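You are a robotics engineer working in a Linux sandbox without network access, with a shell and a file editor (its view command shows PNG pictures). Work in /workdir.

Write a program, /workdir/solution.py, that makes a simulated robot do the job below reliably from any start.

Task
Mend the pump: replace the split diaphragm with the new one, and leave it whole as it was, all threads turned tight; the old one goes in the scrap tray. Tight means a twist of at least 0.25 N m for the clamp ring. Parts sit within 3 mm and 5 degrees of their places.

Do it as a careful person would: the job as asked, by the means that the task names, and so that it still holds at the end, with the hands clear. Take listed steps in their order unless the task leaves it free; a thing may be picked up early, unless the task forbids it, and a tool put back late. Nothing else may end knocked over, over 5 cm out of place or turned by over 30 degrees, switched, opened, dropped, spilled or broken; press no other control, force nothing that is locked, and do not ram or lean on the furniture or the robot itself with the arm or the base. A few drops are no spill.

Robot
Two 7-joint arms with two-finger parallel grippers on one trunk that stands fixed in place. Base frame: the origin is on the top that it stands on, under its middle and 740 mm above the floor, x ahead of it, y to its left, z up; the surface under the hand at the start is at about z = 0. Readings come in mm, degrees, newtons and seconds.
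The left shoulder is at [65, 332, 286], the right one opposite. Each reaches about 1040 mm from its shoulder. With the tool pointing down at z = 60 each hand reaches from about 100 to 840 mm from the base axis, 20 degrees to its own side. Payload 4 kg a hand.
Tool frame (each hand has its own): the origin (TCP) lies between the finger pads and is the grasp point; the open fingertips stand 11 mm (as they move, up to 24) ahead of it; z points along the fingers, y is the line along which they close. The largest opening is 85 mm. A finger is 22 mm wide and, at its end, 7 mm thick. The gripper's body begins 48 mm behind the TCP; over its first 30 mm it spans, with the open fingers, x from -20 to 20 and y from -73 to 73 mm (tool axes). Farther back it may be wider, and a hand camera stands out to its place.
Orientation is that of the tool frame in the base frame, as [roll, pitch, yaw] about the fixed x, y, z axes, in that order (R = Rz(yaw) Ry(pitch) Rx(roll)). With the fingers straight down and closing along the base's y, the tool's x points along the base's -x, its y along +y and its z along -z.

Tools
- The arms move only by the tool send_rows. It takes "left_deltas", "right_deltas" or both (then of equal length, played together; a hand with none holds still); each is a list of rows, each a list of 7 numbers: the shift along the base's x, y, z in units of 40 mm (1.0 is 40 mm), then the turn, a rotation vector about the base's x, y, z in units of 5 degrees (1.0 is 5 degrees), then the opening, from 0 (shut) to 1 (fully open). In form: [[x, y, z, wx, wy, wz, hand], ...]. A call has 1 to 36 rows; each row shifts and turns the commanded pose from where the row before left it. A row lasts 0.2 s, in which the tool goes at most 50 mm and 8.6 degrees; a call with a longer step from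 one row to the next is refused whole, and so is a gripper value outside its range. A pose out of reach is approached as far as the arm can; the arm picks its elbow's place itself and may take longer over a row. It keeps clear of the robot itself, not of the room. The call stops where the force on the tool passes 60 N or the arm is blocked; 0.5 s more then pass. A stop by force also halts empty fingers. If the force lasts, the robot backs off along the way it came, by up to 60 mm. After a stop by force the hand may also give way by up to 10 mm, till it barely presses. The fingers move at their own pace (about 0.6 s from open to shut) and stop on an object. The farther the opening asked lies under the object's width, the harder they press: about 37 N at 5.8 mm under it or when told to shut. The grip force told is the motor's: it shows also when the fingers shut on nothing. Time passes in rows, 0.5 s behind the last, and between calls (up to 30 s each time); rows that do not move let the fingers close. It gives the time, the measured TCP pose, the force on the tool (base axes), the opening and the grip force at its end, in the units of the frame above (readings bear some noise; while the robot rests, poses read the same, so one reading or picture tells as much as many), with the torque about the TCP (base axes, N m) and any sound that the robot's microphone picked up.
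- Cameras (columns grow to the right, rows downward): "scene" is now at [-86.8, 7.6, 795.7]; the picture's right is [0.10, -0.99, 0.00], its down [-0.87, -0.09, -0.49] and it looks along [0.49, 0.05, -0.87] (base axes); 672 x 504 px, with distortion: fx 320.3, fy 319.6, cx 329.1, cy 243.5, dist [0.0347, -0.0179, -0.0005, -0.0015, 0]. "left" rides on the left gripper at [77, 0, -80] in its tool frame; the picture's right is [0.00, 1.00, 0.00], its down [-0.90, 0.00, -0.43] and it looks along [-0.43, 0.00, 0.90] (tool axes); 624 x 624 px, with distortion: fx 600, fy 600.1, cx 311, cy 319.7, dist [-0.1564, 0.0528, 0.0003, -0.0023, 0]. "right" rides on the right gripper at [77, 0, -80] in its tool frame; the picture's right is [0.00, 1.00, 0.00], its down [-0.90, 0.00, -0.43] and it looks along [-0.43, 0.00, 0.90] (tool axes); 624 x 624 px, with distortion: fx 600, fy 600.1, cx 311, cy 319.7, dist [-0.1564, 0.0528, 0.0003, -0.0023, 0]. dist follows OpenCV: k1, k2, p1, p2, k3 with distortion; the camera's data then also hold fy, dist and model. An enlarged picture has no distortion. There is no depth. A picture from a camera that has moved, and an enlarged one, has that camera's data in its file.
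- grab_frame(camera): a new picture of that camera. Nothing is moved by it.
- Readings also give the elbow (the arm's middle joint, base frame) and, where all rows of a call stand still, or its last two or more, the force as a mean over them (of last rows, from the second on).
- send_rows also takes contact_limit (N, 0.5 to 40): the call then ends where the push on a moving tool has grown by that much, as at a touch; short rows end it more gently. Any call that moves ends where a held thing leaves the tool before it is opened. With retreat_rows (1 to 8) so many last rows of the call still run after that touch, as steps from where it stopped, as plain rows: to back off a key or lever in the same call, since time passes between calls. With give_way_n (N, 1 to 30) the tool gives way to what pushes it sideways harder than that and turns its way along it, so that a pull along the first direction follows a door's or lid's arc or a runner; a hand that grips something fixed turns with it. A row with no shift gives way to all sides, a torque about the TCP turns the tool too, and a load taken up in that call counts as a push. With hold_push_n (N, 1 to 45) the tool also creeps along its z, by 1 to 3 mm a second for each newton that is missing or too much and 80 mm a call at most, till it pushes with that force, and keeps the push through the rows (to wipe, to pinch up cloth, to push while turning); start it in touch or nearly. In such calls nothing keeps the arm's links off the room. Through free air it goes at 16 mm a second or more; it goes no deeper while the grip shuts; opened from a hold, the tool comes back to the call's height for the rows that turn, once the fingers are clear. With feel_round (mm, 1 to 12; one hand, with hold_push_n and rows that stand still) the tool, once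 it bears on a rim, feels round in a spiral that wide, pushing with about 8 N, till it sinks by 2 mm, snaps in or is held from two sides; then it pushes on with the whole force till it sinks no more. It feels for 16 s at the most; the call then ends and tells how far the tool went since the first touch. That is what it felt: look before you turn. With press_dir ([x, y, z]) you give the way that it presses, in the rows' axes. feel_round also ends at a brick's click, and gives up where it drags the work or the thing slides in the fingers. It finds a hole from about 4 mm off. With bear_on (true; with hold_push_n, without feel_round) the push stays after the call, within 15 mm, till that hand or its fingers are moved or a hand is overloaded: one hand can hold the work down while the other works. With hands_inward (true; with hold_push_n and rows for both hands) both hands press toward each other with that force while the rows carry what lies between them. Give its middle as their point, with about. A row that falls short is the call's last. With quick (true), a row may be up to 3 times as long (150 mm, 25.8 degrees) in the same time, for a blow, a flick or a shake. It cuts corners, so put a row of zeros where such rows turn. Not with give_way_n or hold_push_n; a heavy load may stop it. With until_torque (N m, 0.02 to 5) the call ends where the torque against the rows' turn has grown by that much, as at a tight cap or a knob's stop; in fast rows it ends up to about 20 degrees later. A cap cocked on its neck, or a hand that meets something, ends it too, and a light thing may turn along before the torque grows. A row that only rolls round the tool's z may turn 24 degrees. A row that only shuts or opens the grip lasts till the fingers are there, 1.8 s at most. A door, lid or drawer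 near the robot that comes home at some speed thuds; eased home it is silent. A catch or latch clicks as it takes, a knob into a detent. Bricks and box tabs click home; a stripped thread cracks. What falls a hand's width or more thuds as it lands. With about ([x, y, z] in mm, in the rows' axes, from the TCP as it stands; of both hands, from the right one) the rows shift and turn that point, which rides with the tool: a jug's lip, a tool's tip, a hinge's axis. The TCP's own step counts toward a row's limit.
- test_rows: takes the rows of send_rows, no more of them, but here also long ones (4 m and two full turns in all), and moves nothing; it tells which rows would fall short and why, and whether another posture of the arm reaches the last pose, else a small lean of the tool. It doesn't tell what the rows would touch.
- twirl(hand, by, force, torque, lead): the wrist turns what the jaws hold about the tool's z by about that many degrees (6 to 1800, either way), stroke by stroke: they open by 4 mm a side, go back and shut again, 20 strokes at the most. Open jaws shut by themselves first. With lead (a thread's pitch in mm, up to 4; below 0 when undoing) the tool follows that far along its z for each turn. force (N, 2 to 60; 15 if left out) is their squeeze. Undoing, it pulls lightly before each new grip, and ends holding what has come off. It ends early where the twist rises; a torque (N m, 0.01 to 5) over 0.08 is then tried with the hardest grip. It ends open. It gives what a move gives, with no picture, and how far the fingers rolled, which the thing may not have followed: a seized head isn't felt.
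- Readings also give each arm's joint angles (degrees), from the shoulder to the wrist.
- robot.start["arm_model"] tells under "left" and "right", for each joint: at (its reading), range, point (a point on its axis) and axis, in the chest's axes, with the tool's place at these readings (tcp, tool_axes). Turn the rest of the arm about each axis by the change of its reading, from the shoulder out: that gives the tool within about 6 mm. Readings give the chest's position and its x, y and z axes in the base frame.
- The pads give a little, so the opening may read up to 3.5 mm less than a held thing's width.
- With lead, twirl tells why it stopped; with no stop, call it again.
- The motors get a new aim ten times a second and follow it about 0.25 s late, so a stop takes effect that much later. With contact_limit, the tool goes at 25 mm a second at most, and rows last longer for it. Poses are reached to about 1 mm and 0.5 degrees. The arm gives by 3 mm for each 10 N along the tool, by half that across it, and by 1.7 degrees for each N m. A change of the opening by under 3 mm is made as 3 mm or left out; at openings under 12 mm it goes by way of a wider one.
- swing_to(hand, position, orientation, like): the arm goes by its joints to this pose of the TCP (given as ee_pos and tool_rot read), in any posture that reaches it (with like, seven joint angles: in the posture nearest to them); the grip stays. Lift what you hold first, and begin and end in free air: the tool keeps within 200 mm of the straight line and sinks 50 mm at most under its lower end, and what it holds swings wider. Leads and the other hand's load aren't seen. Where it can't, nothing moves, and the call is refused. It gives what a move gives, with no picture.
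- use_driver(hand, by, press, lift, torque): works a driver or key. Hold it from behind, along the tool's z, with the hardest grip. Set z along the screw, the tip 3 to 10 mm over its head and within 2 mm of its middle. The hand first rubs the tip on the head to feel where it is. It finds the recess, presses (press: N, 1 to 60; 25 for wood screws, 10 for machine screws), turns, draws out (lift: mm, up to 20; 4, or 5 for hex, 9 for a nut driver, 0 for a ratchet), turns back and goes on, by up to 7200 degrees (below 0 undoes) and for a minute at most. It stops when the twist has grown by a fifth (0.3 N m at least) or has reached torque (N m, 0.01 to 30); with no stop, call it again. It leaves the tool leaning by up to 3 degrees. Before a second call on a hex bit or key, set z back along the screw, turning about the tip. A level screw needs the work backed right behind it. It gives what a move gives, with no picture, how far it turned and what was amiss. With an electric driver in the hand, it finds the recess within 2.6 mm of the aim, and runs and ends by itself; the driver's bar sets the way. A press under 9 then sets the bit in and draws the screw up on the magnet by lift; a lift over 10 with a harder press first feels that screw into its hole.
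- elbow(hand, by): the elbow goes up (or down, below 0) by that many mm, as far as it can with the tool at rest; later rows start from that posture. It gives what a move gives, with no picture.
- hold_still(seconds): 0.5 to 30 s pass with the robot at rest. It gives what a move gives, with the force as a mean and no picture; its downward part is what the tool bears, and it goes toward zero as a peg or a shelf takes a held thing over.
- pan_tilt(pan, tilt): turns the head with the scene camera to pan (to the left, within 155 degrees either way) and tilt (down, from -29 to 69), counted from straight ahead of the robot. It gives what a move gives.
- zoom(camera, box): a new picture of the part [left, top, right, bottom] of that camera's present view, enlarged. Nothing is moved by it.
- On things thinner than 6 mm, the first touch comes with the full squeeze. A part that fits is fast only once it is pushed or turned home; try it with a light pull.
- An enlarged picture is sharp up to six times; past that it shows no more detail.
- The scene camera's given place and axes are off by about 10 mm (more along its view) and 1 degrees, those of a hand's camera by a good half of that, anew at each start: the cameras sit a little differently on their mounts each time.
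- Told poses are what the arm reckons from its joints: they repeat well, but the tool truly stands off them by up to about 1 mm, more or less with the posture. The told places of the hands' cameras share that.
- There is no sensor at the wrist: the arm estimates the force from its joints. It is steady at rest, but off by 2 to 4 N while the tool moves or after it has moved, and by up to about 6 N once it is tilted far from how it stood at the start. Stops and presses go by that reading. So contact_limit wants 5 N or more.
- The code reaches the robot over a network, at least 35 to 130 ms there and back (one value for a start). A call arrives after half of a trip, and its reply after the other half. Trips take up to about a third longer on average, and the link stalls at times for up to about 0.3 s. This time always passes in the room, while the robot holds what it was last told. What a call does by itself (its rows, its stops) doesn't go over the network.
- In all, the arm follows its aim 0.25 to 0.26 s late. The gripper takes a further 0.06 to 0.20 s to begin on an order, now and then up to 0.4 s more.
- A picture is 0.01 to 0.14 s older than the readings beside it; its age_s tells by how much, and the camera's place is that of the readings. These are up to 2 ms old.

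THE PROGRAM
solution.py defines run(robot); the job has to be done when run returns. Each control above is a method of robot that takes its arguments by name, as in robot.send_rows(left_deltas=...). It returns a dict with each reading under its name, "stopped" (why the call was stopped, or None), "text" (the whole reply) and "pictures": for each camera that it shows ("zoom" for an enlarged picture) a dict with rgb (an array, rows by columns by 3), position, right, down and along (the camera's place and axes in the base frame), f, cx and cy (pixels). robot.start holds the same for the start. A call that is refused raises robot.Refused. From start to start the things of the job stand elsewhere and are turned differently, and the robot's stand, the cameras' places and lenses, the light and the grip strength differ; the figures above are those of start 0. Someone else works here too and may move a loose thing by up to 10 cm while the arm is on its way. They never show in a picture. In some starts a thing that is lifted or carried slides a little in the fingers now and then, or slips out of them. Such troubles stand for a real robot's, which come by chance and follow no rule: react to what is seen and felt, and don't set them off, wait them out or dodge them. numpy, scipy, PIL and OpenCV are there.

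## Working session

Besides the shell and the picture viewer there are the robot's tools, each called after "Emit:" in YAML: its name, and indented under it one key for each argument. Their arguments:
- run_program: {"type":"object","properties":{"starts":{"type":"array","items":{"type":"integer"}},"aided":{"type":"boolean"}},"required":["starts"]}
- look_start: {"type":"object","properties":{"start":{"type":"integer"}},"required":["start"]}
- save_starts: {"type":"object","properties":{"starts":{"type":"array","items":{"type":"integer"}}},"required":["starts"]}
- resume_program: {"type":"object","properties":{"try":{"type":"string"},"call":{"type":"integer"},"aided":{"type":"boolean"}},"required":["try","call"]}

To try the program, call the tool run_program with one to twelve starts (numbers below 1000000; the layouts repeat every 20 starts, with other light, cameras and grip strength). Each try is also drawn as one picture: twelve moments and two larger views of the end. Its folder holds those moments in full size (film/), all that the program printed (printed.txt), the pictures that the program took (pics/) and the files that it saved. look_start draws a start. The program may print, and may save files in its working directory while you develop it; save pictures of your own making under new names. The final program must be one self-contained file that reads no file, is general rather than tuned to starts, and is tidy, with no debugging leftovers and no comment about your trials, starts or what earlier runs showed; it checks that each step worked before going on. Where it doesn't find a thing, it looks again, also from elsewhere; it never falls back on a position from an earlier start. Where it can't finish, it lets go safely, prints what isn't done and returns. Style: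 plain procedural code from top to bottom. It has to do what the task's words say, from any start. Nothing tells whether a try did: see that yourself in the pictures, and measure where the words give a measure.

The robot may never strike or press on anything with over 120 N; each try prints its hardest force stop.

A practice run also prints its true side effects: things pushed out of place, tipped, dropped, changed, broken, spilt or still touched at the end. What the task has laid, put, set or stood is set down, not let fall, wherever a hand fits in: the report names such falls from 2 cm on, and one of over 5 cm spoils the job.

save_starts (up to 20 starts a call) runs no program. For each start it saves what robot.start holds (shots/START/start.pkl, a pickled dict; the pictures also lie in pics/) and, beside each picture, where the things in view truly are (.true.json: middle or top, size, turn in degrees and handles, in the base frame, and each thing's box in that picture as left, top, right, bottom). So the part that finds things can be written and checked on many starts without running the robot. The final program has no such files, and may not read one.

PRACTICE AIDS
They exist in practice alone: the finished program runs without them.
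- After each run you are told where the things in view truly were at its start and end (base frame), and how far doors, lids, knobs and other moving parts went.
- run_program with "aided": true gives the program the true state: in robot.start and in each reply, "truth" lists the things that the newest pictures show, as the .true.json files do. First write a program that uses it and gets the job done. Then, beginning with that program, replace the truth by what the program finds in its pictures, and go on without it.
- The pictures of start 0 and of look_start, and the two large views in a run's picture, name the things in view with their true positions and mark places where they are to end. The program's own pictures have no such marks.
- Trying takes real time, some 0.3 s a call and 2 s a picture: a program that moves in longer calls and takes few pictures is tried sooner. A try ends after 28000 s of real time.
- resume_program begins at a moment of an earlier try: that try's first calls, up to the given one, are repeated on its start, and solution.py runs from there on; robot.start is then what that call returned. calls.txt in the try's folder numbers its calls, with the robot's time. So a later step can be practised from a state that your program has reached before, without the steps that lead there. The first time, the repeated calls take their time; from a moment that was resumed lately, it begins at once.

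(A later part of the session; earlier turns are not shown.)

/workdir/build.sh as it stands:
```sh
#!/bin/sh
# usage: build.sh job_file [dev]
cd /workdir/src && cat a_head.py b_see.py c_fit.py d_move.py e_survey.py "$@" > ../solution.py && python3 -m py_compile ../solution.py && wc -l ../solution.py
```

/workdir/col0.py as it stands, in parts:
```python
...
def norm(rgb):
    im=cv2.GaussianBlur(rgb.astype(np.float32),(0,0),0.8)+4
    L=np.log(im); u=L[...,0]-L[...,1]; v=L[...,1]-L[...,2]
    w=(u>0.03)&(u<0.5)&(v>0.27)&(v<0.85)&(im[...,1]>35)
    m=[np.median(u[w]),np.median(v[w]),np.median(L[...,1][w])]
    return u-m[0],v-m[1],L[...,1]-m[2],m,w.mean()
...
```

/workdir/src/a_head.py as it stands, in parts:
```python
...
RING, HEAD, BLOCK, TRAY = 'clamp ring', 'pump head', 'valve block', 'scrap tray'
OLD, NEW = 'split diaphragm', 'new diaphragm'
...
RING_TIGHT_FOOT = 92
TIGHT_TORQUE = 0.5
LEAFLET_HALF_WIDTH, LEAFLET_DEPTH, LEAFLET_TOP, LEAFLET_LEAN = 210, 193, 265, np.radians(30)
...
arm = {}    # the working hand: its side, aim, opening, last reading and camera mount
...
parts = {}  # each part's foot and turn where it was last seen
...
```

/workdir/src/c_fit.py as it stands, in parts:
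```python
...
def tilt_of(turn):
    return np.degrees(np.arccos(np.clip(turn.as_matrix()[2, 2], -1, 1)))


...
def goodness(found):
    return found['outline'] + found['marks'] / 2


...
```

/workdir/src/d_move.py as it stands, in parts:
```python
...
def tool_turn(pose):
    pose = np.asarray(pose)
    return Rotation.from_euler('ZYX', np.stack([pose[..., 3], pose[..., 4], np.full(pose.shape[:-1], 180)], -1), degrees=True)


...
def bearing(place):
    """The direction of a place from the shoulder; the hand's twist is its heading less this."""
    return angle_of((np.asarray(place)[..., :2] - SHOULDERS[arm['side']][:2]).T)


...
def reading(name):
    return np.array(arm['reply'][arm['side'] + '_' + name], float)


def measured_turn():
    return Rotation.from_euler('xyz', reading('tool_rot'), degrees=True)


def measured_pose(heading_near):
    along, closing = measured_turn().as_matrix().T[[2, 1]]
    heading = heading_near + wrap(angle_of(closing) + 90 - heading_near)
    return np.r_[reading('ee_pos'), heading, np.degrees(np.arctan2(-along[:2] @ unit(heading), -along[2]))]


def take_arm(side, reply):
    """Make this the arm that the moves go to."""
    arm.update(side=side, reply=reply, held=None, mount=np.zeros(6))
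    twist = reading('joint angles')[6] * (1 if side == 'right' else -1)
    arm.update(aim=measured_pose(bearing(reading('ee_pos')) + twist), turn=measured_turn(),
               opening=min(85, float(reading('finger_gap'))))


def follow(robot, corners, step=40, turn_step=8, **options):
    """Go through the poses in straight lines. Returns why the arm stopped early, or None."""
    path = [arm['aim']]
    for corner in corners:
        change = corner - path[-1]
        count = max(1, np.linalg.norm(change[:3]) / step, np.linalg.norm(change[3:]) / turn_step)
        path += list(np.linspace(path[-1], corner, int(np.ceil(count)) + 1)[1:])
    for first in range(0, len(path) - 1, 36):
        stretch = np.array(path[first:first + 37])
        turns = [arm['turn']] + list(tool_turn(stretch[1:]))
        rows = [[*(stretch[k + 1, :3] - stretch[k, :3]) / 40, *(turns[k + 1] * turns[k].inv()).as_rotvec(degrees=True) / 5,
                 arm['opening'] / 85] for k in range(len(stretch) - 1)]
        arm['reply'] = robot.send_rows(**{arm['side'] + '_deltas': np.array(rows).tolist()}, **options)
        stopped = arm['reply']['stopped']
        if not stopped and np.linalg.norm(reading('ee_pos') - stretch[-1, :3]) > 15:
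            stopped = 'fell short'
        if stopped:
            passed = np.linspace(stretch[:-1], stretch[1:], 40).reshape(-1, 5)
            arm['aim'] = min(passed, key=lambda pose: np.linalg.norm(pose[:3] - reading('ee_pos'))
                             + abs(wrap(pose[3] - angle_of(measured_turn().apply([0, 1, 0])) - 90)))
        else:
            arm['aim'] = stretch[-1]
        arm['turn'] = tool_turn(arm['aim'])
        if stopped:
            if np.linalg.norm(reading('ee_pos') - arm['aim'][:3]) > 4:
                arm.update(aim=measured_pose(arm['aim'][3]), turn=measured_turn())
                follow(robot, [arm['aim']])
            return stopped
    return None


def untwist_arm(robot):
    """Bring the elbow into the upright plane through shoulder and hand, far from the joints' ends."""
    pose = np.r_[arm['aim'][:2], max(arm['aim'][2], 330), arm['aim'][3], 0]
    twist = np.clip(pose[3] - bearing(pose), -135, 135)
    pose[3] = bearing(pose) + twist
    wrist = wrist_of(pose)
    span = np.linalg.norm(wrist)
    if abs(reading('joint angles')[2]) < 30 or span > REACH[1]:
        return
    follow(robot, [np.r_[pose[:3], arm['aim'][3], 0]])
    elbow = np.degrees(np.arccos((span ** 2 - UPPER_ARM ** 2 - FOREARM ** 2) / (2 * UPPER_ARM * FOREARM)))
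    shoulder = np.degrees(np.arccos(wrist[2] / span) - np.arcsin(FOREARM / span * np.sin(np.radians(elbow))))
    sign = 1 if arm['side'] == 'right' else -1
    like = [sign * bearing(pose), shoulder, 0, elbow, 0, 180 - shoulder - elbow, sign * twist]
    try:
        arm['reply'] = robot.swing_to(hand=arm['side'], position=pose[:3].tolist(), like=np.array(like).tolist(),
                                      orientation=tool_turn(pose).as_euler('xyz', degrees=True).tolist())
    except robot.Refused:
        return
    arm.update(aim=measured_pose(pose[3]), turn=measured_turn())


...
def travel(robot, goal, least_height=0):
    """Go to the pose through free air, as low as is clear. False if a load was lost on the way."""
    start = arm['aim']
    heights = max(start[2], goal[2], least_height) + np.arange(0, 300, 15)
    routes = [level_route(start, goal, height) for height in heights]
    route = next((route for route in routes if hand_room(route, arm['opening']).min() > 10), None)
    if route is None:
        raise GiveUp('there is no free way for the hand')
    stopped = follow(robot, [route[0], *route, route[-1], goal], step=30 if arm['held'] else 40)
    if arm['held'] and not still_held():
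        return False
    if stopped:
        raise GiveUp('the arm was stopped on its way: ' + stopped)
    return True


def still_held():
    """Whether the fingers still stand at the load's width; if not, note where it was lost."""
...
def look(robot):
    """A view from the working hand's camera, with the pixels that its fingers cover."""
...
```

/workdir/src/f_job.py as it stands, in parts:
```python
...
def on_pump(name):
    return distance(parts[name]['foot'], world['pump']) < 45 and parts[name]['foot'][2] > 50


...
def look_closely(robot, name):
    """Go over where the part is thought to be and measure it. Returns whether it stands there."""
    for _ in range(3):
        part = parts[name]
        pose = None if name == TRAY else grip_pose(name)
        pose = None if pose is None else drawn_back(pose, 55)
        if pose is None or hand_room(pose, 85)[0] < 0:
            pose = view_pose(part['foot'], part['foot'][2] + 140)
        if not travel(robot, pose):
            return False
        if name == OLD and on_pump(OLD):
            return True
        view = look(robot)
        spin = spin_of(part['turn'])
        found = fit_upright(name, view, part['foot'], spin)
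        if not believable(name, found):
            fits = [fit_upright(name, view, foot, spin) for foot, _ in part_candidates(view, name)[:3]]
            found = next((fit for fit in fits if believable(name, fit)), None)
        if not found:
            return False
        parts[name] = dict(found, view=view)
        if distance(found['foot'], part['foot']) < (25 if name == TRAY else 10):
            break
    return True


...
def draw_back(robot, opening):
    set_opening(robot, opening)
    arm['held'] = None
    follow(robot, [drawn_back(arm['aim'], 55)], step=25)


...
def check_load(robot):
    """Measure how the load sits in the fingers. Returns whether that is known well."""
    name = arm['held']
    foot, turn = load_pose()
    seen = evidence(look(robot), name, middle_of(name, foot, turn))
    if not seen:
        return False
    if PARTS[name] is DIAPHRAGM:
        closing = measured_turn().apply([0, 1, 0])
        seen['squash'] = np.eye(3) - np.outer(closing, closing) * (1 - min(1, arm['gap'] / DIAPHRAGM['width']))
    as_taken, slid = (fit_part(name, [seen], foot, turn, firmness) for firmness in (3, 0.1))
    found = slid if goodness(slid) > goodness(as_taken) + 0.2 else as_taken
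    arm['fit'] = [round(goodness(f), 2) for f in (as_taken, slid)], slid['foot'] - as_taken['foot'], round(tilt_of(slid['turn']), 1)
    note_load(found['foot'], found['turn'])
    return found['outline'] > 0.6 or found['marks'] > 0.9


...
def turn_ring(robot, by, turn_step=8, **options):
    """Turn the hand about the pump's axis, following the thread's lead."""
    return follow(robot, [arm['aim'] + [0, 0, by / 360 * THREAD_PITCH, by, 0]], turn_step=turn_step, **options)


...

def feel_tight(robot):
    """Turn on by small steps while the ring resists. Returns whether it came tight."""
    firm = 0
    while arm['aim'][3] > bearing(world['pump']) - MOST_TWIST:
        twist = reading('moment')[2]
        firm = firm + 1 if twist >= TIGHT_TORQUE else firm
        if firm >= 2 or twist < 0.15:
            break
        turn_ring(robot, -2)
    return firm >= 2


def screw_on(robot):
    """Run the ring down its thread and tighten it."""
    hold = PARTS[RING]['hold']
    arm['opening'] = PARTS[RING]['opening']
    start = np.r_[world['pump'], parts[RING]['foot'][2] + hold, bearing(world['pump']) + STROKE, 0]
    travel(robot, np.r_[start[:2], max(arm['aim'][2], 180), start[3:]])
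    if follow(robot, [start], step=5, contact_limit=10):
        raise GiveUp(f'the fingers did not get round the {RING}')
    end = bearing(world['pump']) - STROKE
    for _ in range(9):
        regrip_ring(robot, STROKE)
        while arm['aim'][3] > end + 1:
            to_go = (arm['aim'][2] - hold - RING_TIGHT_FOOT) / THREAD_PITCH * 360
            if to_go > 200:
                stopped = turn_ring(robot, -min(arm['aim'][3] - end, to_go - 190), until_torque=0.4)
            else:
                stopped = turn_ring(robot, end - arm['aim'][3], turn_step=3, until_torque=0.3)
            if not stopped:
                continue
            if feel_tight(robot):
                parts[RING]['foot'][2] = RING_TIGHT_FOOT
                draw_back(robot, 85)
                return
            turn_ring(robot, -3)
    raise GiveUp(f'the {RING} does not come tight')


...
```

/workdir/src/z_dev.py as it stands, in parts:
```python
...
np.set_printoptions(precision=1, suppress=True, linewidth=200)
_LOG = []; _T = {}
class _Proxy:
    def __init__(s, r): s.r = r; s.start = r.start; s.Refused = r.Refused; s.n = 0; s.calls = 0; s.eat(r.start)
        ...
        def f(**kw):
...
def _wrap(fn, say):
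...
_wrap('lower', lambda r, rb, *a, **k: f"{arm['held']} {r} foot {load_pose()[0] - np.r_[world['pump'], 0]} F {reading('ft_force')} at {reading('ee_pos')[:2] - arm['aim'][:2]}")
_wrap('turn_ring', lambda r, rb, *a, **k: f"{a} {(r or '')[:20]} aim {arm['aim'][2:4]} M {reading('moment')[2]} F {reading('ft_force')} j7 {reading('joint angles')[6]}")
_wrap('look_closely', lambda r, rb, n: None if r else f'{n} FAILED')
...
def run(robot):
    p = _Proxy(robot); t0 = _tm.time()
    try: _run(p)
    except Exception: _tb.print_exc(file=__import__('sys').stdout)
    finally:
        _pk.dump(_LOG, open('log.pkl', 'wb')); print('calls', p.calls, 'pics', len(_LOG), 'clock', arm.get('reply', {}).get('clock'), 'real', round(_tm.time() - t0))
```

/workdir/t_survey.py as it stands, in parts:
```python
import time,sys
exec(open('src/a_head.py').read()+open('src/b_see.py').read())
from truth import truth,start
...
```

```bash
cd /workdir; head -75 runs/013_start0/printed.txt | cut -c1-210; sed -n 150,234p runs/013_start0/calls.txt | awk '{printf "%s:%s ", $1,$2}'
```

```text
[None|-1] untwist_arm right [376.   -3.3 300.6 180.1  -0.1] j [ 44.7  20.6  -1.5  82.1   0.4  77.2 133.9]
[1|-1] park right [ 255.9 -522.9  390.    88.5    0. ] j [  3.2  -8.7  40.7  97.2   5.5  89.5 125.8]
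[3|-1] untwist_arm left [ 321.3  328.2  398.9 -135.7    0.1] j [  3.   -7.4   2.3  96.4   0.3  90.8 135.1]
[17|6] solve_mount n=7 bolts=[4, 2, 2, 3, 3, 3, 3] [ -1.63  -0.97  -0.33  -0.11   0.13  -0.33 319.64 101.69  90.05] err 0.10 truth [320.0, 100.0, 123.0] -90.0
[19|7] locate clamp ring [319.7 101.5  92. ] tilt 0 fit 0.87 m0.0 | err [-0.3  1.5  0. ] spin 0.0 T tilt 0 z 92.0 yaw -90.0
[22|7] grasp clamp ring True aim [ 319.7  101.5  114.  -165.     0. ] gap 57.5 36.4
[25|7] turn_ring (np.float64(242.82593985430026),)  aim [115.3  77.9] M -0.06 F [-2.5 -4.7  3.1] j7 -98.0
[31|7] turn_ring (np.float64(240.0),)  aim [116.7  77.9] M -0.01 F [0.7 7.5 1.9] j7 -99.4
[37|7] turn_ring (np.float64(240.0),)  aim [118.   77.9] M -0.02 F [1.2 8.2 6.5] j7 -99.2
[43|7] turn_ring (np.float64(240.0),)  aim [119.3  77.9] M 0.07 F [-2.5  5.2  7. ] j7 -99.7
[49|7] turn_ring (np.float64(240.0),)  aim [120.7  77.9] M 0.05 F [3.7 7.4 3.2] j7 -100.8
[53|7] lower clamp ring True foot [ -79.  -144.9   -0.8] F [1.2 0.3 0.1] at [ 0.6 -3. ]
[58|8] locate clamp ring [239.1 -43.6   0. ] tilt 0 fit 0.95 m0.0 | err [0.1 1.4 0. ] spin 0.0 T tilt 0 z 0.0 yaw 16.0
[60|9] locate pump head [320.1 100.3 100. ] tilt 0 fit 1.00 m1.0 | err [0.1 1.3 0. ] spin 0.1 T tilt 0 z 100.0 yaw -90.0
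[64|9] grasp pump head True aim [320.1 100.3 129.  -59.9   0. ] gap 41.6 35.7
[67|9] lower pump head True foot [-148.6  -64.3   -0.3] F [0.8 2.7 1. ] at [ 1.  -2.6]
[72|10] locate pump head [170.8  39.   -0. ] tilt 0 fit 0.81 m1.0 | err [-0.2  2.  -0. ] spin 0.1 T tilt 0 z 0.0 yaw -119.0
[74|11] locate valve block [319.  101.5  92. ] tilt 0 fit 0.73 m1.0 | err [ 0.   1.5 -0.5] spin 0.2 T tilt 0 z 92.0 yaw -87.0
[77|11] grasp valve block True aim [319.  101.5 125.5 -32.8   0. ] gap 34.9 35.8
[81|11] lower valve block True foot [ 61.6 134.1   0. ] F [ 0.6  1.1 -0.8] at [-0.1 -0.1]
[86|12] locate valve block [382.8 236.5   0. ] tilt 0 fit 1.00 m1.0 | err [-0.2  1.5 -0.5] spin 0.2 T tilt 0 z 0.0 yaw -70.0
[87|12] locate split diaphragm [319.6 101.7  88. ] tilt 0 fit -1.00 m-1.0
[90|12] grasp split diaphragm True aim [319.6 101.7 120.  -45.    0. ] gap 9.7 36.4
[95|14] locate scrap tray [350.5 371.1   0. ] tilt 0 fit 0.79 m0.0 | err [0.5 1.1 0. ] spin -0.8 T tilt 0 z 0.0 yaw -90.0
[97|14] lower split diaphragm True foot [ 31.2 269.7   7.5] F [-0.2  2.3  0.2] at [0.2 0.3]
[102|15] locate split diaphragm [351.1 372.4   4. ] tilt 0 fit 1.00 m0.0 | err [-0.9  0.4 -0. ] spin 0.0 T tilt 0 z 4.0 yaw -37.0
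[106|17] locate new diaphragm [ 320.4 -154.2    0. ] tilt 0 fit 1.00 m0.0 | err [0.4 1.8 0. ] spin 0.0 T tilt 0 z 0.0 yaw -177.0
[111|17] grasp new diaphragm False aim [ 320.4 -154.2   87.   -59.4    0. ] gap 18.9 0.1
[116|19] locate new diaphragm [310.9 -94.6   0. ] tilt 0 fit 1.00 m0.0 | err [-0.1  1.4  0. ] spin 0.0 T tilt 0 z 0.0 yaw -178.0
[119|19] grasp new diaphragm True aim [310.9 -94.6  32.  -59.4   0. ] gap 10.1 36.8
[122|20] check_load new diaphragm True [ 0.6 -1.  31.4] tilt 0.2 fit ([np.float64(0.91), np.float64(0.9)], array([ 0.3, -0.8, -1.2]), np.float64(8.5)) | err [ 0.2  1.1 -0.3] spin 0.0 T tilt 0 z 114.0 yaw -160.0
[124|20] lower new diaphragm True foot [-0.4 -0.5 88. ] F [1.  0.7 1.3] at [-0.6 -0.5]
[129|21] locate new diaphragm [317.8 102.6  88. ] tilt 0 fit 0.94 m0.0 | err [-1.2  2.6 -0. ] spin 0.0 T tilt 0 z 88.0 yaw -160.0
[131|22] locate valve block [382.8 236.4   0. ] tilt 0 fit 1.00 m1.0 | err [-0.2  1.4 -0.5] spin 0.1 T tilt 0 z 0.0 yaw -70.0
[134|22] grasp valve block True aim [382.8 236.4  33.5 -30.9   0. ] gap 34.4 36.3
[137|23] check_load valve block True [-0.6 -0.6 33.5] tilt 0.9 fit ([np.float64(1.11), np.float64(1.11)], array([ 0.2, -0.1,  0.6]), np.float64(1.8)) | err [-0.9  2.3  0.1] spin 0.4 T tilt 1 z 123.0 yaw -92.0
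[139|23] lower valve block True foot [-0.5 -0.2 91.8] F [-0.2  3.   1.4] at [-0.5 -0.5]
[144|24] locate valve block [319.4 101.   92. ] tilt 0 fit 0.73 m1.0 | err [-0.6  2.  -0.5] spin -0.2 T tilt 0 z 92.0 yaw -90.0
[146|25] locate pump head [170.7  39.4  -0. ] tilt 0 fit 0.81 m1.0 | err [-0.3  2.4 -0. ] spin 0.3 T tilt 0 z 0.0 yaw -119.0
[149|25] grasp pump head True aim [170.7  39.4  29.  -28.7   0. ] gap 42.4 36.4
[152|26] check_load pump head True [ 1.6 -1.1 28.1] tilt 0.4 fit ([np.float64(1.45), np.float64(1.45)], array([0.4, 0.1, 0.9]), np.float64(0.4)) | err [-0.4  1.5 -0.2] spin 0.8 T tilt 0 z 129.0 yaw -98.0
[154|26] lower pump head True foot [-1.1 -0.1 99.9] F [0.9 3.  1.9] at [-1.1  0. ]
[159|27] locate pump head [318.8 101.8 100. ] tilt 0 fit 1.00 m1.0 | err [-0.2  1.8  0. ] spin -0.4 T tilt 0 z 100.0 yaw -90.0
[161|28] locate clamp ring [239.2 -43.7   0. ] tilt 0 fit 0.89 m0.0 | err [0.2 1.3 0. ] spin 0.0 T tilt 0 z 0.0 yaw 16.0
[164|28] grasp clamp ring True aim [239.2 -43.7  22.  -64.9   0. ] gap 57.1 35.8
[167|29] check_load clamp ring True [-0.4 -0.3 22.3] tilt 1.0 fit ([np.float64(0.89), np.float64(0.88)], array([-0.5,  0.4, -0.6]), np.float64(2.1)) | err [-0.2  1.4 -0.2] spin 0.0 T tilt 0 z 160.0 yaw 38.0
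[169|29] lower clamp ring True foot [-0.5 -0.3 98. ] F [ 1.4  0.6 -0.2] at [-0.5 -0.3]
[174|30] locate clamp ring [319.  101.5  98.6] tilt 0 fit 0.88 m0.0 | err [-1.   1.5  0.6] spin 0.0 T tilt 0 z 98.0 yaw 38.0
[176|31] locate pump head [319.9 101.5 100. ] tilt 0 fit 0.56 m1.0 | err [-0.1  1.5  0. ] spin -0.5 T tilt 0 z 100.0 yaw -91.0
[182|31] turn_ring (np.float64(-240.0),)  aim [ 119.3 -162.1] M -0.04 F [ 1.1 -0.1  1.9] j7 89.1
[186|31] turn_ring (np.float64(-240.0),)  aim [ 117.9 -162.1] M -0.06 F [ 3.9 -0.4  0. ] j7 88.8
[190|31] turn_ring (np.float64(-240.0),)  aim [ 116.6 -162.1] M 0.08 F [ 1.9 -3.  -1. ] j7 89.0
[194|31] turn_ring (np.float64(-240.0),)  aim [ 115.3 -162.1] M -0.02 F [ 2.9 -2.6  1.2] j7 88.9
[198|31] turn_ring (np.float64(-37.91943228617072),)  aim [115.1  40. ] M -0.08 F [ 3.  -0.9  5.1] j7 -76.6
[200|31] turn_ring (np.float64(-202.08056771382928),) stopped in row 28 (l aim [120.4 -39.9] M 0.12 F [1.1 1.  0. ] j7 -9.3
[201|31] turn_ring (-3,)  aim [120.4 -42.9] M 0.33 F [ 1.6 -0.1  0.4] j7 -7.5
[202|31] turn_ring (np.float64(-119.22687713105168),) stopped in row 3 (le aim [120.3 -50.6] M -0.34 F [2.6 0.8 0.8] j7 -0.5
[203|31] turn_ring (-3,)  aim [120.3 -53.6] M 0.97 F [0.4 0.4 1. ] j7 -0.2
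[204|31] turn_ring (np.float64(-108.48222528322268),)  aim [ 119.7 -162.1] M 0.69 F [0.5 2.4 2.4] j7 87.2
[208|31] turn_ring (np.float64(-240.0),) stopped in row 2 (le aim [119.7  77.7] M -0.39 F [ 1.   0.2 -0.1] j7 -108.0
[209|31] turn_ring (-3,)  aim [119.7  74.7] M 0.81 F [ 1.7 -1.1 -0.5] j7 -107.1
[210|31] turn_ring (np.float64(-236.7948717948718),)  aim [ 118.4 -162.1] M 0.58 F [ 1.4 -0.6  0.8] j7 87.8
[214|31] turn_ring (np.float64(-240.0),) stopped in row 2 (le aim [118.4  77.5] M -0.19 F [-1.7  0.8 -0.1] j7 -107.7
[215|31] turn_ring (-3,)  aim [118.4  74.5] M 1.07 F [-1.4  0.5  0.5] j7 -106.9
[216|31] turn_ring (np.float64(-236.5897435897436),)  aim [ 117.1 -162.1] M 0.5 F [ 1.1 -1.4  2.9] j7 87.4
[220|31] turn_ring (np.float64(-240.0),) stopped in row 2 (le aim [117.1  77.7] M -0.34 F [0.1 1.6 0.9] j7 -108.0
[221|31] turn_ring (-3,)  aim [117.   74.7] M 1.12 F [ 0.5  1.8 -0.5] j7 -107.3
[222|31] turn_ring (np.float64(-236.7948717948718),) stopped in row 16 (l aim [116.4 -37.5] M -0.5 F [-0.4  4.5  1.5] j7 -11.1
[223|31] turn_ring (-3,)  aim [116.4 -40.5] M 0.91 F [-2.1  1.6  0.5] j7 -10.9
[224|31] turn_ring (np.float64(-121.67148805610344),)  aim [ 115.7 -162.1] M 0.62 F [ 0.  -2.4  0.6] j7 87.1
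[229|31] turn_ring (np.float64(-119.7731228689517),) stopped in row 2 (le aim [120.1  77.8] M -0.16 F [2.5 2.6 0.2] j7 -108.3
[230|31] turn_ring (-3,)  aim [120.1  74.8] M 1.0 F [-0.2  2.8  0.2] j7 -108.1
[231|31] turn_ring (np.float64(-236.92792433604606),)  aim [ 118.8 -162.1] M 0.66 F [-0.7  0.1  0.2] j7 87.4
Stopped: the clamp ring does not come tight. Not done: tighten the clamp ring.
calls 234 pics 32 clock 544.2 real 578
150:310.3 151:314.3 152:314.4 153:315.8 154:318.6 155:319.8 156:320.9 157:322.3 158:324.1 159:324.2 160:329.0 161:329.0 162:330.1 163:332.5 164:334.4 165:335.8 166:339.7 167:339.8 168:341.1 169:347.7 170:349.1 171:350.3 172:351.5 173:356.3 174:356.3 175:362.2 176:362.3 177:366.5 178:369.7 179:370.7 180:371.4 181:373.3 182:379.9 183:381.1 184:387.6 185:389.5 186:397.3 187:398.9 188:405.4 189:407.4 190:414.0 191:415.1 192:421.7 193:423.4 194:431.7 195:433.1 196:439.6 197:441.3 198:442.9 199:451.9 200:452.7 201:453.5 202:454.5 203:455.3 204:459.8 205:461.0 206:467.8 207:469.6 208:470.6 209:471.4 210:480.4 211:481.6 212:488.2 213:490.1 214:491.0 215:491.8 216:498.3 217:499.5 218:506.1 219:507.9 220:508.8 221:509.6 222:514.5 223:515.3 224:519.1 225:520.5 226:527.0 227:528.9 228:529.8 229:530.6 230:531.3 231:540.7 232:542.1 233:543.2 234:544.2 
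```

View /workdir/runs/013_start0/film.png

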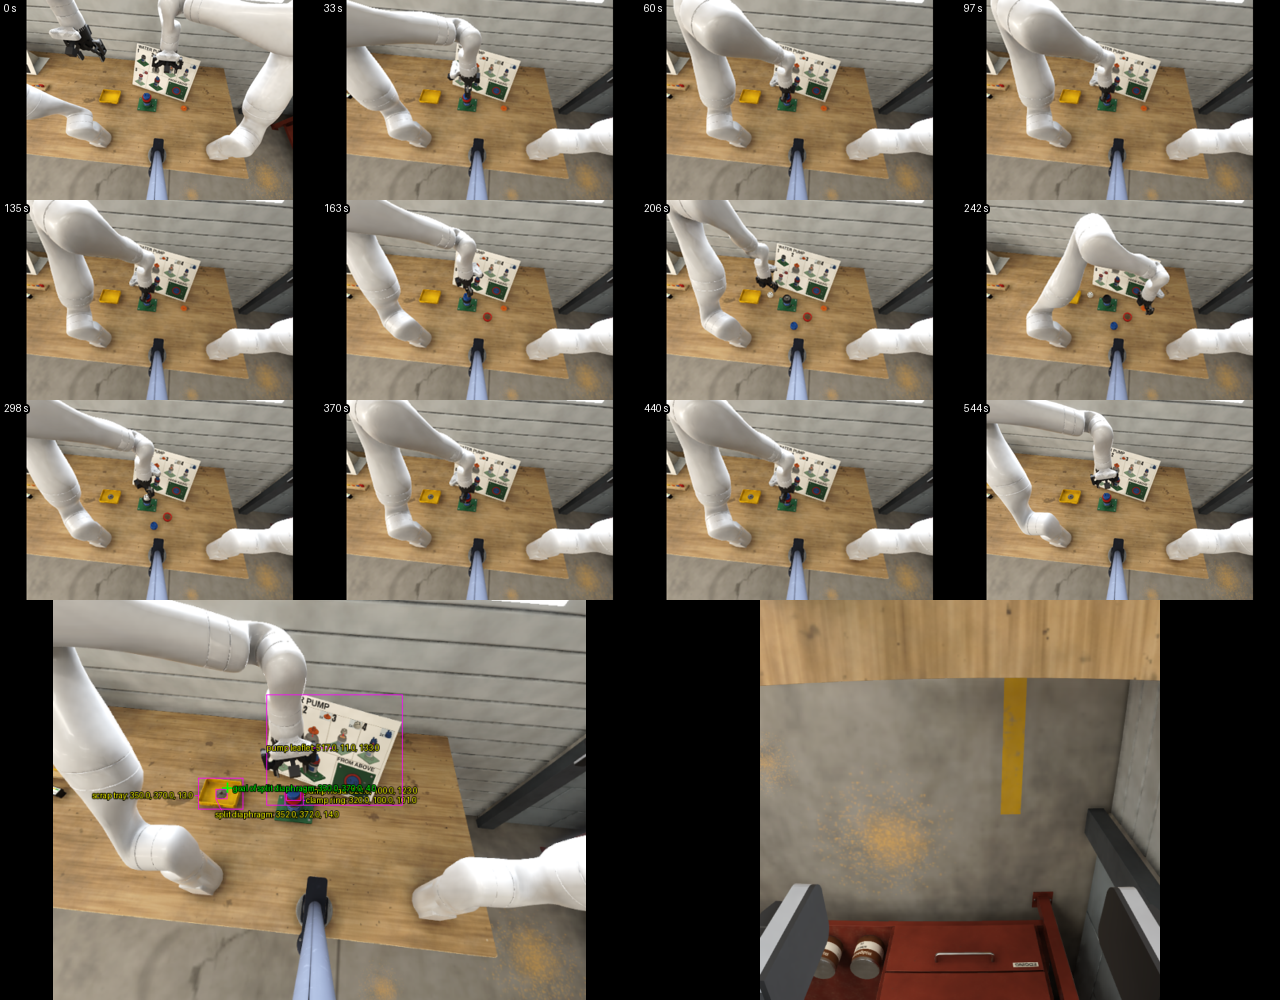

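```bash
cd /workdir && cat > solution.py <<'E'
import numpy as np
def run(robot):
    def go(tag,row,n=36,k=1,**kw):
        for _ in range(k): r=robot.send_rows(right_deltas=[row]*n,**kw)
        print(tag,r['right_ee_pos'],r['right_tool_rot'],r['clock'],r['stopped'])
    go('still',[0,0,0,0,0,0,1],2)
    go('z -0.001x36x2 =-2.9',[0,0,-0.001,0,0,0,1],36,2)
    go('z -0.004x36 =-5.8',[0,0,-0.004,0,0,0,1],36)
    go('roll+z -0.002x36 =-2.9',[0,0,-0.002,0,0,-1,1],36)
    go('roll+z -0.002x36 =-2.9 torque',[0,0,-0.002,0,0,1,1],36,until_torque=0.6)
    go('roll+z -0.004x36 =-5.8 torque',[0,0,-0.004,0,0,-1,1],36,until_torque=0.6)
    go('x 0.104x20 =83.2',[0.104,0,0,0,0,0,1],20)
    go('x -0.096x20 =-76.8',[-0.096,0,0,0,0,0,1],20)
E
```

```text
(no output)
```

Emit:
run_program:
  starts: [0]
  aided: true

```text
start 0: the program ran to its end; ended at 57 s after 9 calls; force stops 0; side effects: none; picture: runs/014_start0/film.png
truly, at the start (base frame, mm): new diaphragm middle [320.0, -156.0, 10.0], turned -177.0 degrees; pump head middle [320.0, 100.0, 123.0], turned -90.0 degrees; clamp ring middle [320.0, 100.0, 101.0], turned -90.0 degrees; scrap tray inside top [350.0, 370.0, 4.0], turned -90.0 degrees; pump leaflet middle [517.0, 11.0, 133.0], turned -106.0 degrees; scrap tray middle [350.0, 370.0, 13.0], turned -90.0 degrees
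truly, at the end (base frame, mm): new diaphragm middle [320.0, -156.0, 10.0], turned -177.0 degrees; pump head middle [320.0, 100.0, 123.0], turned -90.0 degrees; clamp ring middle [320.0, 100.0, 101.0], turned -90.0 degrees; scrap tray inside top [350.0, 370.0, 4.0], turned -90.0 degrees; pump leaflet middle [517.0, 11.0, 133.0], turned -106.0 degrees; scrap tray middle [350.0, 370.0, 13.0], turned -90.0 degrees
still [376.0, -3.3, 300.6] [179.9, -0.1, -179.9] 1.0 None
z -0.001x36x2 =-2.9 [376.0, -3.3, 300.6] [179.9, -0.1, -179.9] 16.6 None
z -0.004x36 =-5.8 [375.9, -3.3, 293.1] [179.9, -0.1, -179.9] 24.4 None
roll+z -0.002x36 =-2.9 [376.5, -3.2, 290.0] [-179.9, -0.1, 0.2] 32.2 None
roll+z -0.002x36 =-2.9 torque [375.8, -3.0, 286.4] [179.9, -0.2, -179.8] 40.0 None
roll+z -0.004x36 =-5.8 torque [376.2, -3.3, 278.6] [180.0, -0.1, 0.1] 47.7 None
x 0.104x20 =83.2 [460.5, -2.8, 279.0] [-179.9, -0.1, 0.2] 52.3 None
x -0.096x20 =-76.8 [383.4, -3.3, 279.0] [-179.9, -0.2, 0.2] 56.9 None
```

```bash
cd /workdir && python3 - <<'E'
s=open('src/d_move.py').read()
s=s.replace("""    for first in range(0, len(path) - 1, 36):
        stretch = np.array(path[first:first + 37])
""","""    for first in range(0, len(path) - 1, 36):
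        stretch = np.round(path[first:first + 37], 1)  # the robot rounds each row's pose like this
""")
s=s.replace("""        arm['turn'] = tool_turn(arm['aim'])
        if stopped:
            if np.linalg.norm(reading('ee_pos') - arm['aim'][:3]) > 4:
                arm.update(aim=measured_pose(arm['aim'][3]), turn=measured_turn())
                follow(robot, [arm['aim']])
            return stopped
    return None
""","""        arm['turn'] = tool_turn(arm['aim'])
        if stopped:
            if np.linalg.norm(reading('ee_pos') - arm['aim'][:3]) > 4:
                reset_aim(arm['aim'][3])
            return stopped
    return None
""")
s=s.replace('''def take_arm(side, reply):''','''def reset_aim(heading_near):
    arm.update(aim=measured_pose(heading_near), turn=measured_turn())


def take_arm(side, reply):''')
s=s.replace("""    arm.update(aim=measured_pose(bearing(reading('ee_pos')) + twist), turn=measured_turn(),
               opening=min(85, float(reading('finger_gap'))))
""","""    arm['opening'] = min(85, float(reading('finger_gap')))
    reset_aim(bearing(reading('ee_pos')) + twist)
""")
s=s.replace("    arm.update(aim=measured_pose(pose[3]), turn=measured_turn())\n","    reset_aim(pose[3])\n")
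s=s.replace("""    path = [arm['aim']]
    for corner in corners:
""","""    path = [arm['aim']]
    if (arm['turn'].inv() * tool_turn(arm['aim'])).magnitude() > np.radians(0.4):
        path.append(arm['aim'])
    for corner in corners:
""")
s=s.replace("""    if arm['held'] and not still_held():
        return False
    if stopped:
""","""    askew = np.degrees((measured_turn().inv() * tool_turn(goal)).magnitude())
    if not stopped and (np.linalg.norm(reading('ee_pos') - goal[:3]) > 1.5 or askew > 0.8):
        reset_aim(goal[3])
        stopped = follow(robot, [goal])
    if arm['held'] and not still_held():
        return False
    if stopped:
""")
open('src/d_move.py','w').write(s)

s=open('src/f_job.py').read()
old=s[s.index("def feel_tight"):s.index("def screw_on")]
new='''def feel_tight(robot):
    """Turn on by small steps, reading the twist at rest. Returns whether the ring came tight."""
    twists = []
    for _ in range(9):
        turn_ring(robot, -2)
        twists.append(reading('moment')[2])
        if len(twists) > 2 and (min(twists[-2:]) > 3 * TIGHT_TORQUE or max(twists) < TIGHT_TORQUE):
            break
    return np.mean(twists[-3:]) > 1.7 * TIGHT_TORQUE


'''
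s=s.replace(old,new)
s=s.replace("""            if not stopped:
                continue
            if feel_tight(robot):
                parts[RING]['foot'][2] = RING_TIGHT_FOOT
                draw_back(robot, 85)
                return
            turn_ring(robot, -3)
""","""            if (stopped or reading('moment')[2] > TIGHT_TORQUE) and feel_tight(robot):
                parts[RING]['foot'][2] = RING_TIGHT_FOOT
                draw_back(robot, 85)
                return
""")
s=s.replace("""        if name == OLD and on_pump(OLD):
            return True
        view = look(robot)
""","""        view = look(robot)
        if name == OLD and on_pump(OLD):
            return True
""")
s=s.replace("    arm['fit'] = [round(goodness(f), 2) for f in (as_taken, slid)], slid['foot'] - as_taken['foot'], round(tilt_of(slid['turn']), 1)\n","")
open('src/f_job.py','w').write(s)
s=open('src/a_head.py').read()
s=s.replace("TIGHT_TORQUE = 0.5","TIGHT_TORQUE = 0.25").replace("BOLTS = ","BORE_RADIUS, BORE_RIM = 21.5, 100\nBOLTS = ")
open('src/a_head.py','w').write(s)

s=open('src/z_dev.py').read()
s=s.replace("_LOG = []; _T = {}\n","""_LOG = []; _T = {}; _FITS = []
_F = open('dev.txt', 'w'); _print = print
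def print(*a, **k):
    _print(*a, file=_F, flush=True)
    if not str(a[0]).startswith(('[', '   !', 'dev')): _print(*a)
""")
s=s.replace("_tb.print_exc(file=__import__('sys').stdout)","print(_tb.format_exc()[-900:])")
s=s.replace("""fit {arm.get('fit')}\"""","""fits {[(round(float(f['outline']), 2), round(float(f['marks']), 1), round(float(tilt_of(f['turn'])), 1)) for f in _FITS[-2:]]} {_FITS[-1]['foot'] - _FITS[-2]['foot']}\"""")
s=s.replace("_run = run","_wrap('fit_part', lambda r, *a, **k: _FITS.append(r))\n_run = run")
s=s.replace("""f"{a} {(r or '')[:20]} aim""","""f"{a[0]:.0f} {(r or '')[:17]} aim""")
open('src/z_dev.py','w').write(s)
E
cat > rep.sh <<'E'
#!/bin/sh
# short report of what was unusual in runs
for d in "$@"; do echo "== $d"; grep -E '^   !|False|FAILED|Stopped|Trace|Error|dev |^calls|mended' $d/dev.txt | cut -c1-230; done
E
chmod +x rep.sh; ./build.sh f_job.py z_dev.py
```

```text
1311 ../solution.py
```

Emit:
run_program:
  starts: [1,4,6,15,12,8]
  aided: true

```text
start 1: the program ran to its end; ended at 433 s after 201 calls; force stops 0; side effects: none; picture: runs/015_start1/film.png
truly, at the start (base frame, mm): new diaphragm middle [537.0, -424.0, 10.0], turned 16.0 degrees; pump head middle [403.0, -233.0, 123.0], turned -45.0 degrees; clamp ring middle [403.0, -233.0, 101.0], turned -45.0 degrees; scrap tray inside top [233.0, -21.0, 4.0], turned -45.0 degrees; pump leaflet middle [500.0, -30.0, 133.0], turned -40.0 degrees; scrap tray middle [233.0, -21.0, 13.0], turned -45.0 degrees
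truly, at the end (base frame, mm): valve block middle [404.0, -233.0, 104.0], turned -45.0 degrees; pump head middle [482.0, -326.0, 21.0], turned -81.0 degrees; clamp ring middle [359.0, -389.0, 9.0], turned 45.0 degrees; split diaphragm middle [233.0, -21.0, 14.0], turned 2.0 degrees; scrap tray inside top [233.0, -21.0, 4.0], turned -45.0 degrees; pump leaflet middle [500.0, -30.0, 133.0], turned -40.0 degrees; scrap tray middle [233.0, -21.0, 13.0], turned -45.0 degrees
Stopped: there is no free way for the hand. Not done: put in the pump head; put in the clamp ring; tighten the clamp ring.
calls 201 pics 54 clock 432.7 real 362

start 4: the program ran to its end; ended at 448 s after 205 calls; force stops 0; side effects: none; picture: runs/015_start4/film.png
truly, at the start (base frame, mm): new diaphragm middle [257.0, -627.0, 10.0], turned 109.0 degrees; pump head middle [220.0, -500.0, 123.0], turned -90.0 degrees; clamp ring middle [220.0, -500.0, 101.0], turned -90.0 degrees; scrap tray inside top [250.0, -230.0, 4.0], turned -90.0 degrees; scrap tray middle [250.0, -230.0, 13.0], turned -90.0 degrees
truly, at the end (base frame, mm): pump head middle [221.0, -500.0, 123.0], turned -90.0 degrees; clamp ring middle [220.0, -500.0, 101.0], turned 23.0 degrees; split diaphragm middle [248.0, -231.0, 14.0], turned -16.0 degrees; scrap tray inside top [250.0, -230.0, 4.0], turned -90.0 degrees; pump leaflet middle [485.0, -568.0, 133.0], turned -93.0 degrees; scrap tray middle [250.0, -230.0, 13.0], turned -90.0 degrees; fuse block middle [275.0, 338.0, 9.0], turned -90.0 degrees
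The pump is mended.
calls 205 pics 33 clock 447.5 real 404

start 6: the program ran to its end; ended at 228 s after 101 calls; force stops 0; side effects: none; picture: runs/015_start6/film.png
truly, at the start (base frame, mm): new diaphragm middle [627.0, 425.0, 10.0], turned 64.0 degrees; pump head middle [481.0, 509.0, 123.0], turned 45.0 degrees; clamp ring middle [481.0, 509.0, 101.0], turned 45.0 degrees; scrap tray inside top [269.0, 339.0, 4.0], turned 45.0 degrees; pump leaflet middle [405.0, 688.0, 133.0], turned 48.0 degrees; scrap tray middle [269.0, 339.0, 13.0], turned 45.0 degrees
truly, at the end (base frame, mm): new diaphragm middle [627.0, 425.0, 10.0], turned 64.0 degrees; pump head middle [482.0, 509.0, 123.0], turned 44.0 degrees; clamp ring middle [450.0, 350.0, 9.0], turned 136.0 degrees; scrap tray inside top [269.0, 339.0, 4.0], turned 45.0 degrees; pump leaflet middle [405.0, 688.0, 133.0], turned 48.0 degrees
Stopped: there is no free way for the hand. Not done: take off the clamp ring; take off the pump head; take off the valve block; lay the split diaphragm in the scrap tray; put in the new diaphragm; put in the valve block; put in the pump head; put in the clamp ring; tighten the clamp ring.
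calls 101 pics 30 clock 227.7 real 211

start 15: the program ran to its end; ended at 245 s after 109 calls; force stops 0; side effects: none; picture: runs/015_start15/film.png
truly, at the start (base frame, mm): new diaphragm middle [266.0, -322.0, 10.0], turned 105.0 degrees; pump head middle [368.0, -269.0, 123.0], turned -45.0 degrees; clamp ring middle [368.0, -269.0, 101.0], turned -45.0 degrees; scrap tray inside top [198.0, -57.0, 4.0], turned -45.0 degrees; pump leaflet middle [535.0, -168.0, 133.0], turned -58.0 degrees
truly, at the end (base frame, mm): new diaphragm middle [266.0, -322.0, 10.0], turned 105.0 degrees; pump head middle [368.0, -269.0, 123.0], turned -45.0 degrees; clamp ring middle [390.0, -430.0, 9.0], turned 43.0 degrees; scrap tray inside top [198.0, -57.0, 4.0], turned -45.0 degrees; pump leaflet middle [535.0, -168.0, 133.0], turned -58.0 degrees
Stopped: there is no free way for the hand. Not done: take off the clamp ring; take off the pump head; take off the valve block; lay the split diaphragm in the scrap tray; put in the new diaphragm; put in the valve block; put in the pump head; put in the clamp ring; tighten the clamp ring.
calls 109 pics 35 clock 244.7 real 222

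start 12: the program ran to its end; ended at 473 s after 211 calls; force stops 0; side effects: none; picture: runs/015_start12/film.png
truly, at the start (base frame, mm): new diaphragm middle [216.0, -127.0, 10.0], turned 44.0 degrees; pump head middle [220.0, 0.0, 123.0], turned -90.0 degrees; clamp ring middle [220.0, 0.0, 101.0], turned -90.0 degrees; scrap tray inside top [250.0, 270.0, 4.0], turned -90.0 degrees; pump leaflet middle [494.0, -37.0, 133.0], turned -93.0 degrees; scrap tray middle [250.0, 270.0, 13.0], turned -90.0 degrees
truly, at the end (base frame, mm): pump head middle [220.0, 0.0, 123.0], turned -90.0 degrees; clamp ring middle [220.0, 0.0, 101.0], turned 27.0 degrees; split diaphragm middle [250.0, 270.0, 14.0], turned -77.0 degrees; scrap tray inside top [250.0, 271.0, 4.0], turned -90.0 degrees; pump leaflet middle [494.0, -37.0, 133.0], turned -93.0 degrees; scrap tray middle [250.0, 271.0, 13.0], turned -90.0 degrees
The pump is mended.
calls 211 pics 33 clock 473.1 real 440

start 8: the program ran to its end; ended at 288 s after 135 calls; force stops 0; side effects: none; picture: runs/015_start8/film.png
truly, at the start (base frame, mm): new diaphragm middle [408.0, -165.0, 10.0], turned -68.0 degrees; pump head middle [270.0, -150.0, 123.0], turned -90.0 degrees; clamp ring middle [270.0, -150.0, 101.0], turned -90.0 degrees; scrap tray inside top [300.0, 120.0, 4.0], turned -90.0 degrees; pump leaflet middle [568.0, -210.0, 133.0], turned -88.0 degrees; scrap tray middle [300.0, 120.0, 13.0], turned -90.0 degrees
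truly, at the end (base frame, mm): new diaphragm middle [408.0, -165.0, 10.0], turned -68.0 degrees; valve block middle [360.0, -20.0, 12.0], turned -71.0 degrees; pump head middle [150.0, -40.0, 23.0], turned -106.0 degrees; clamp ring middle [110.0, -180.0, 9.0], turned 6.0 degrees; split diaphragm middle [300.0, 120.0, 14.0], turned -72.0 degrees; scrap tray inside top [300.0, 120.0, 4.0], turned -90.0 degrees
Stopped: there is no free way for the hand. Not done: lay the split diaphragm in the scrap tray; put in the new diaphragm; put in the valve block; put in the pump head; put in the clamp ring; tighten the clamp ring.
calls 135 pics 33 clock 287.8 real 261
```

```bash
cd /workdir; ./rep.sh runs/015_*
```

```text
== runs/015_start1
   !stop 138 stopped in row 5 (right hand): the held thing left the tool; the commanded pose is now the measured one
[143|25] look_closely pump head FAILED
[148|28] look_closely pump head FAILED
[150|29] look_closely pump head FAILED
[154|31] look_closely pump head FAILED
[158|33] look_closely pump head FAILED
[163|36] look_closely pump head FAILED
[165|37] look_closely pump head FAILED
[167|38] look_closely pump head FAILED
[173|41] look_closely pump head FAILED
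[177|43] look_closely pump head FAILED
   ! 196 send_rows ['right hand out of reach, approached as far as the arm can: row 31 (row 31: the arm would meet the other arm; short by 8.0 mm and 0.0 degrees)']
   ! 197 send_rows ['right hand out of reach, approached as far as the arm can: row 1 (row 1: the arm would meet the other arm; short by 7.0 mm and 1.0 degrees)']
Stopped: there is no free way for the hand. Not done: put in the pump head; put in the clamp ring; tighten the clamp ring.
   !stop 200 stopped in row 3 (right hand): the arm was blocked (hand on the other arm); the commanded pose is now the measured one
calls 201 pics 54 clock 432.7 real 362
== runs/015_start12
[122|20] check_load valve block False [-0.4 -0.1 34.1] tilt 0.0 fits [(0.59, 0.6, 0.0), (0.59, 0.6, 0.3)] [0.  0.1 0.2] | err [ 0.1 -1.1  0.2] spin -0.6 T tilt 0 z 123.0 yaw -90.0
The pump is mended.
calls 211 pics 33 clock 473.1 real 440
== runs/015_start15
[56|8] look_closely clamp ring FAILED
[60|10] look_closely clamp ring FAILED
[65|13] look_closely clamp ring FAILED
[67|14] look_closely clamp ring FAILED
[71|16] look_closely clamp ring FAILED
[75|18] look_closely clamp ring FAILED
[80|21] look_closely clamp ring FAILED
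[82|22] look_closely clamp ring FAILED
[86|24] look_closely clamp ring FAILED
[90|26] look_closely clamp ring FAILED
[96|29] look_closely clamp ring FAILED
[100|31] look_closely clamp ring FAILED
Stopped: there is no free way for the hand. Not done: take off the clamp ring; take off the pump head; take off the valve block; lay the split diaphragm in the scrap tray; put in the new diaphragm; put in the valve block; put in t
calls 109 pics 35 clock 244.7 real 222
== runs/015_start4
[56|8] look_closely clamp ring FAILED
The pump is mended.
calls 205 pics 33 clock 447.5 real 404
== runs/015_start6
[58|8] look_closely clamp ring FAILED
[62|10] look_closely clamp ring FAILED
[67|13] look_closely clamp ring FAILED
[69|14] look_closely clamp ring FAILED
[73|16] look_closely clamp ring FAILED
[80|20] look_closely clamp ring FAILED
[82|21] look_closely clamp ring FAILED
[86|23] look_closely clamp ring FAILED
Stopped: there is no free way for the hand. Not done: take off the clamp ring; take off the pump head; take off the valve block; lay the split diaphragm in the scrap tray; put in the new diaphragm; put in the valve block; put in t
calls 101 pics 30 clock 227.7 real 211
== runs/015_start8
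[58|8] look_closely clamp ring FAILED
[62|10] look_closely clamp ring FAILED
[108|20] look_closely split diaphragm FAILED
[112|22] look_closely split diaphragm FAILED
[114|23] look_closely split diaphragm FAILED
[119|26] look_closely split diaphragm FAILED
[121|27] look_closely split diaphragm FAILED
[123|28] look_closely split diaphragm FAILED
[127|30] look_closely split diaphragm FAILED
[129|31] look_closely split diaphragm FAILED
[132|32] look_closely split diaphragm FAILED
Stopped: there is no free way for the hand. Not done: lay the split diaphragm in the scrap tray; put in the new diaphragm; put in the valve block; put in the pump head; put in the clamp ring; tighten the clamp ring.
calls 135 pics 33 clock 287.8 real 261
```

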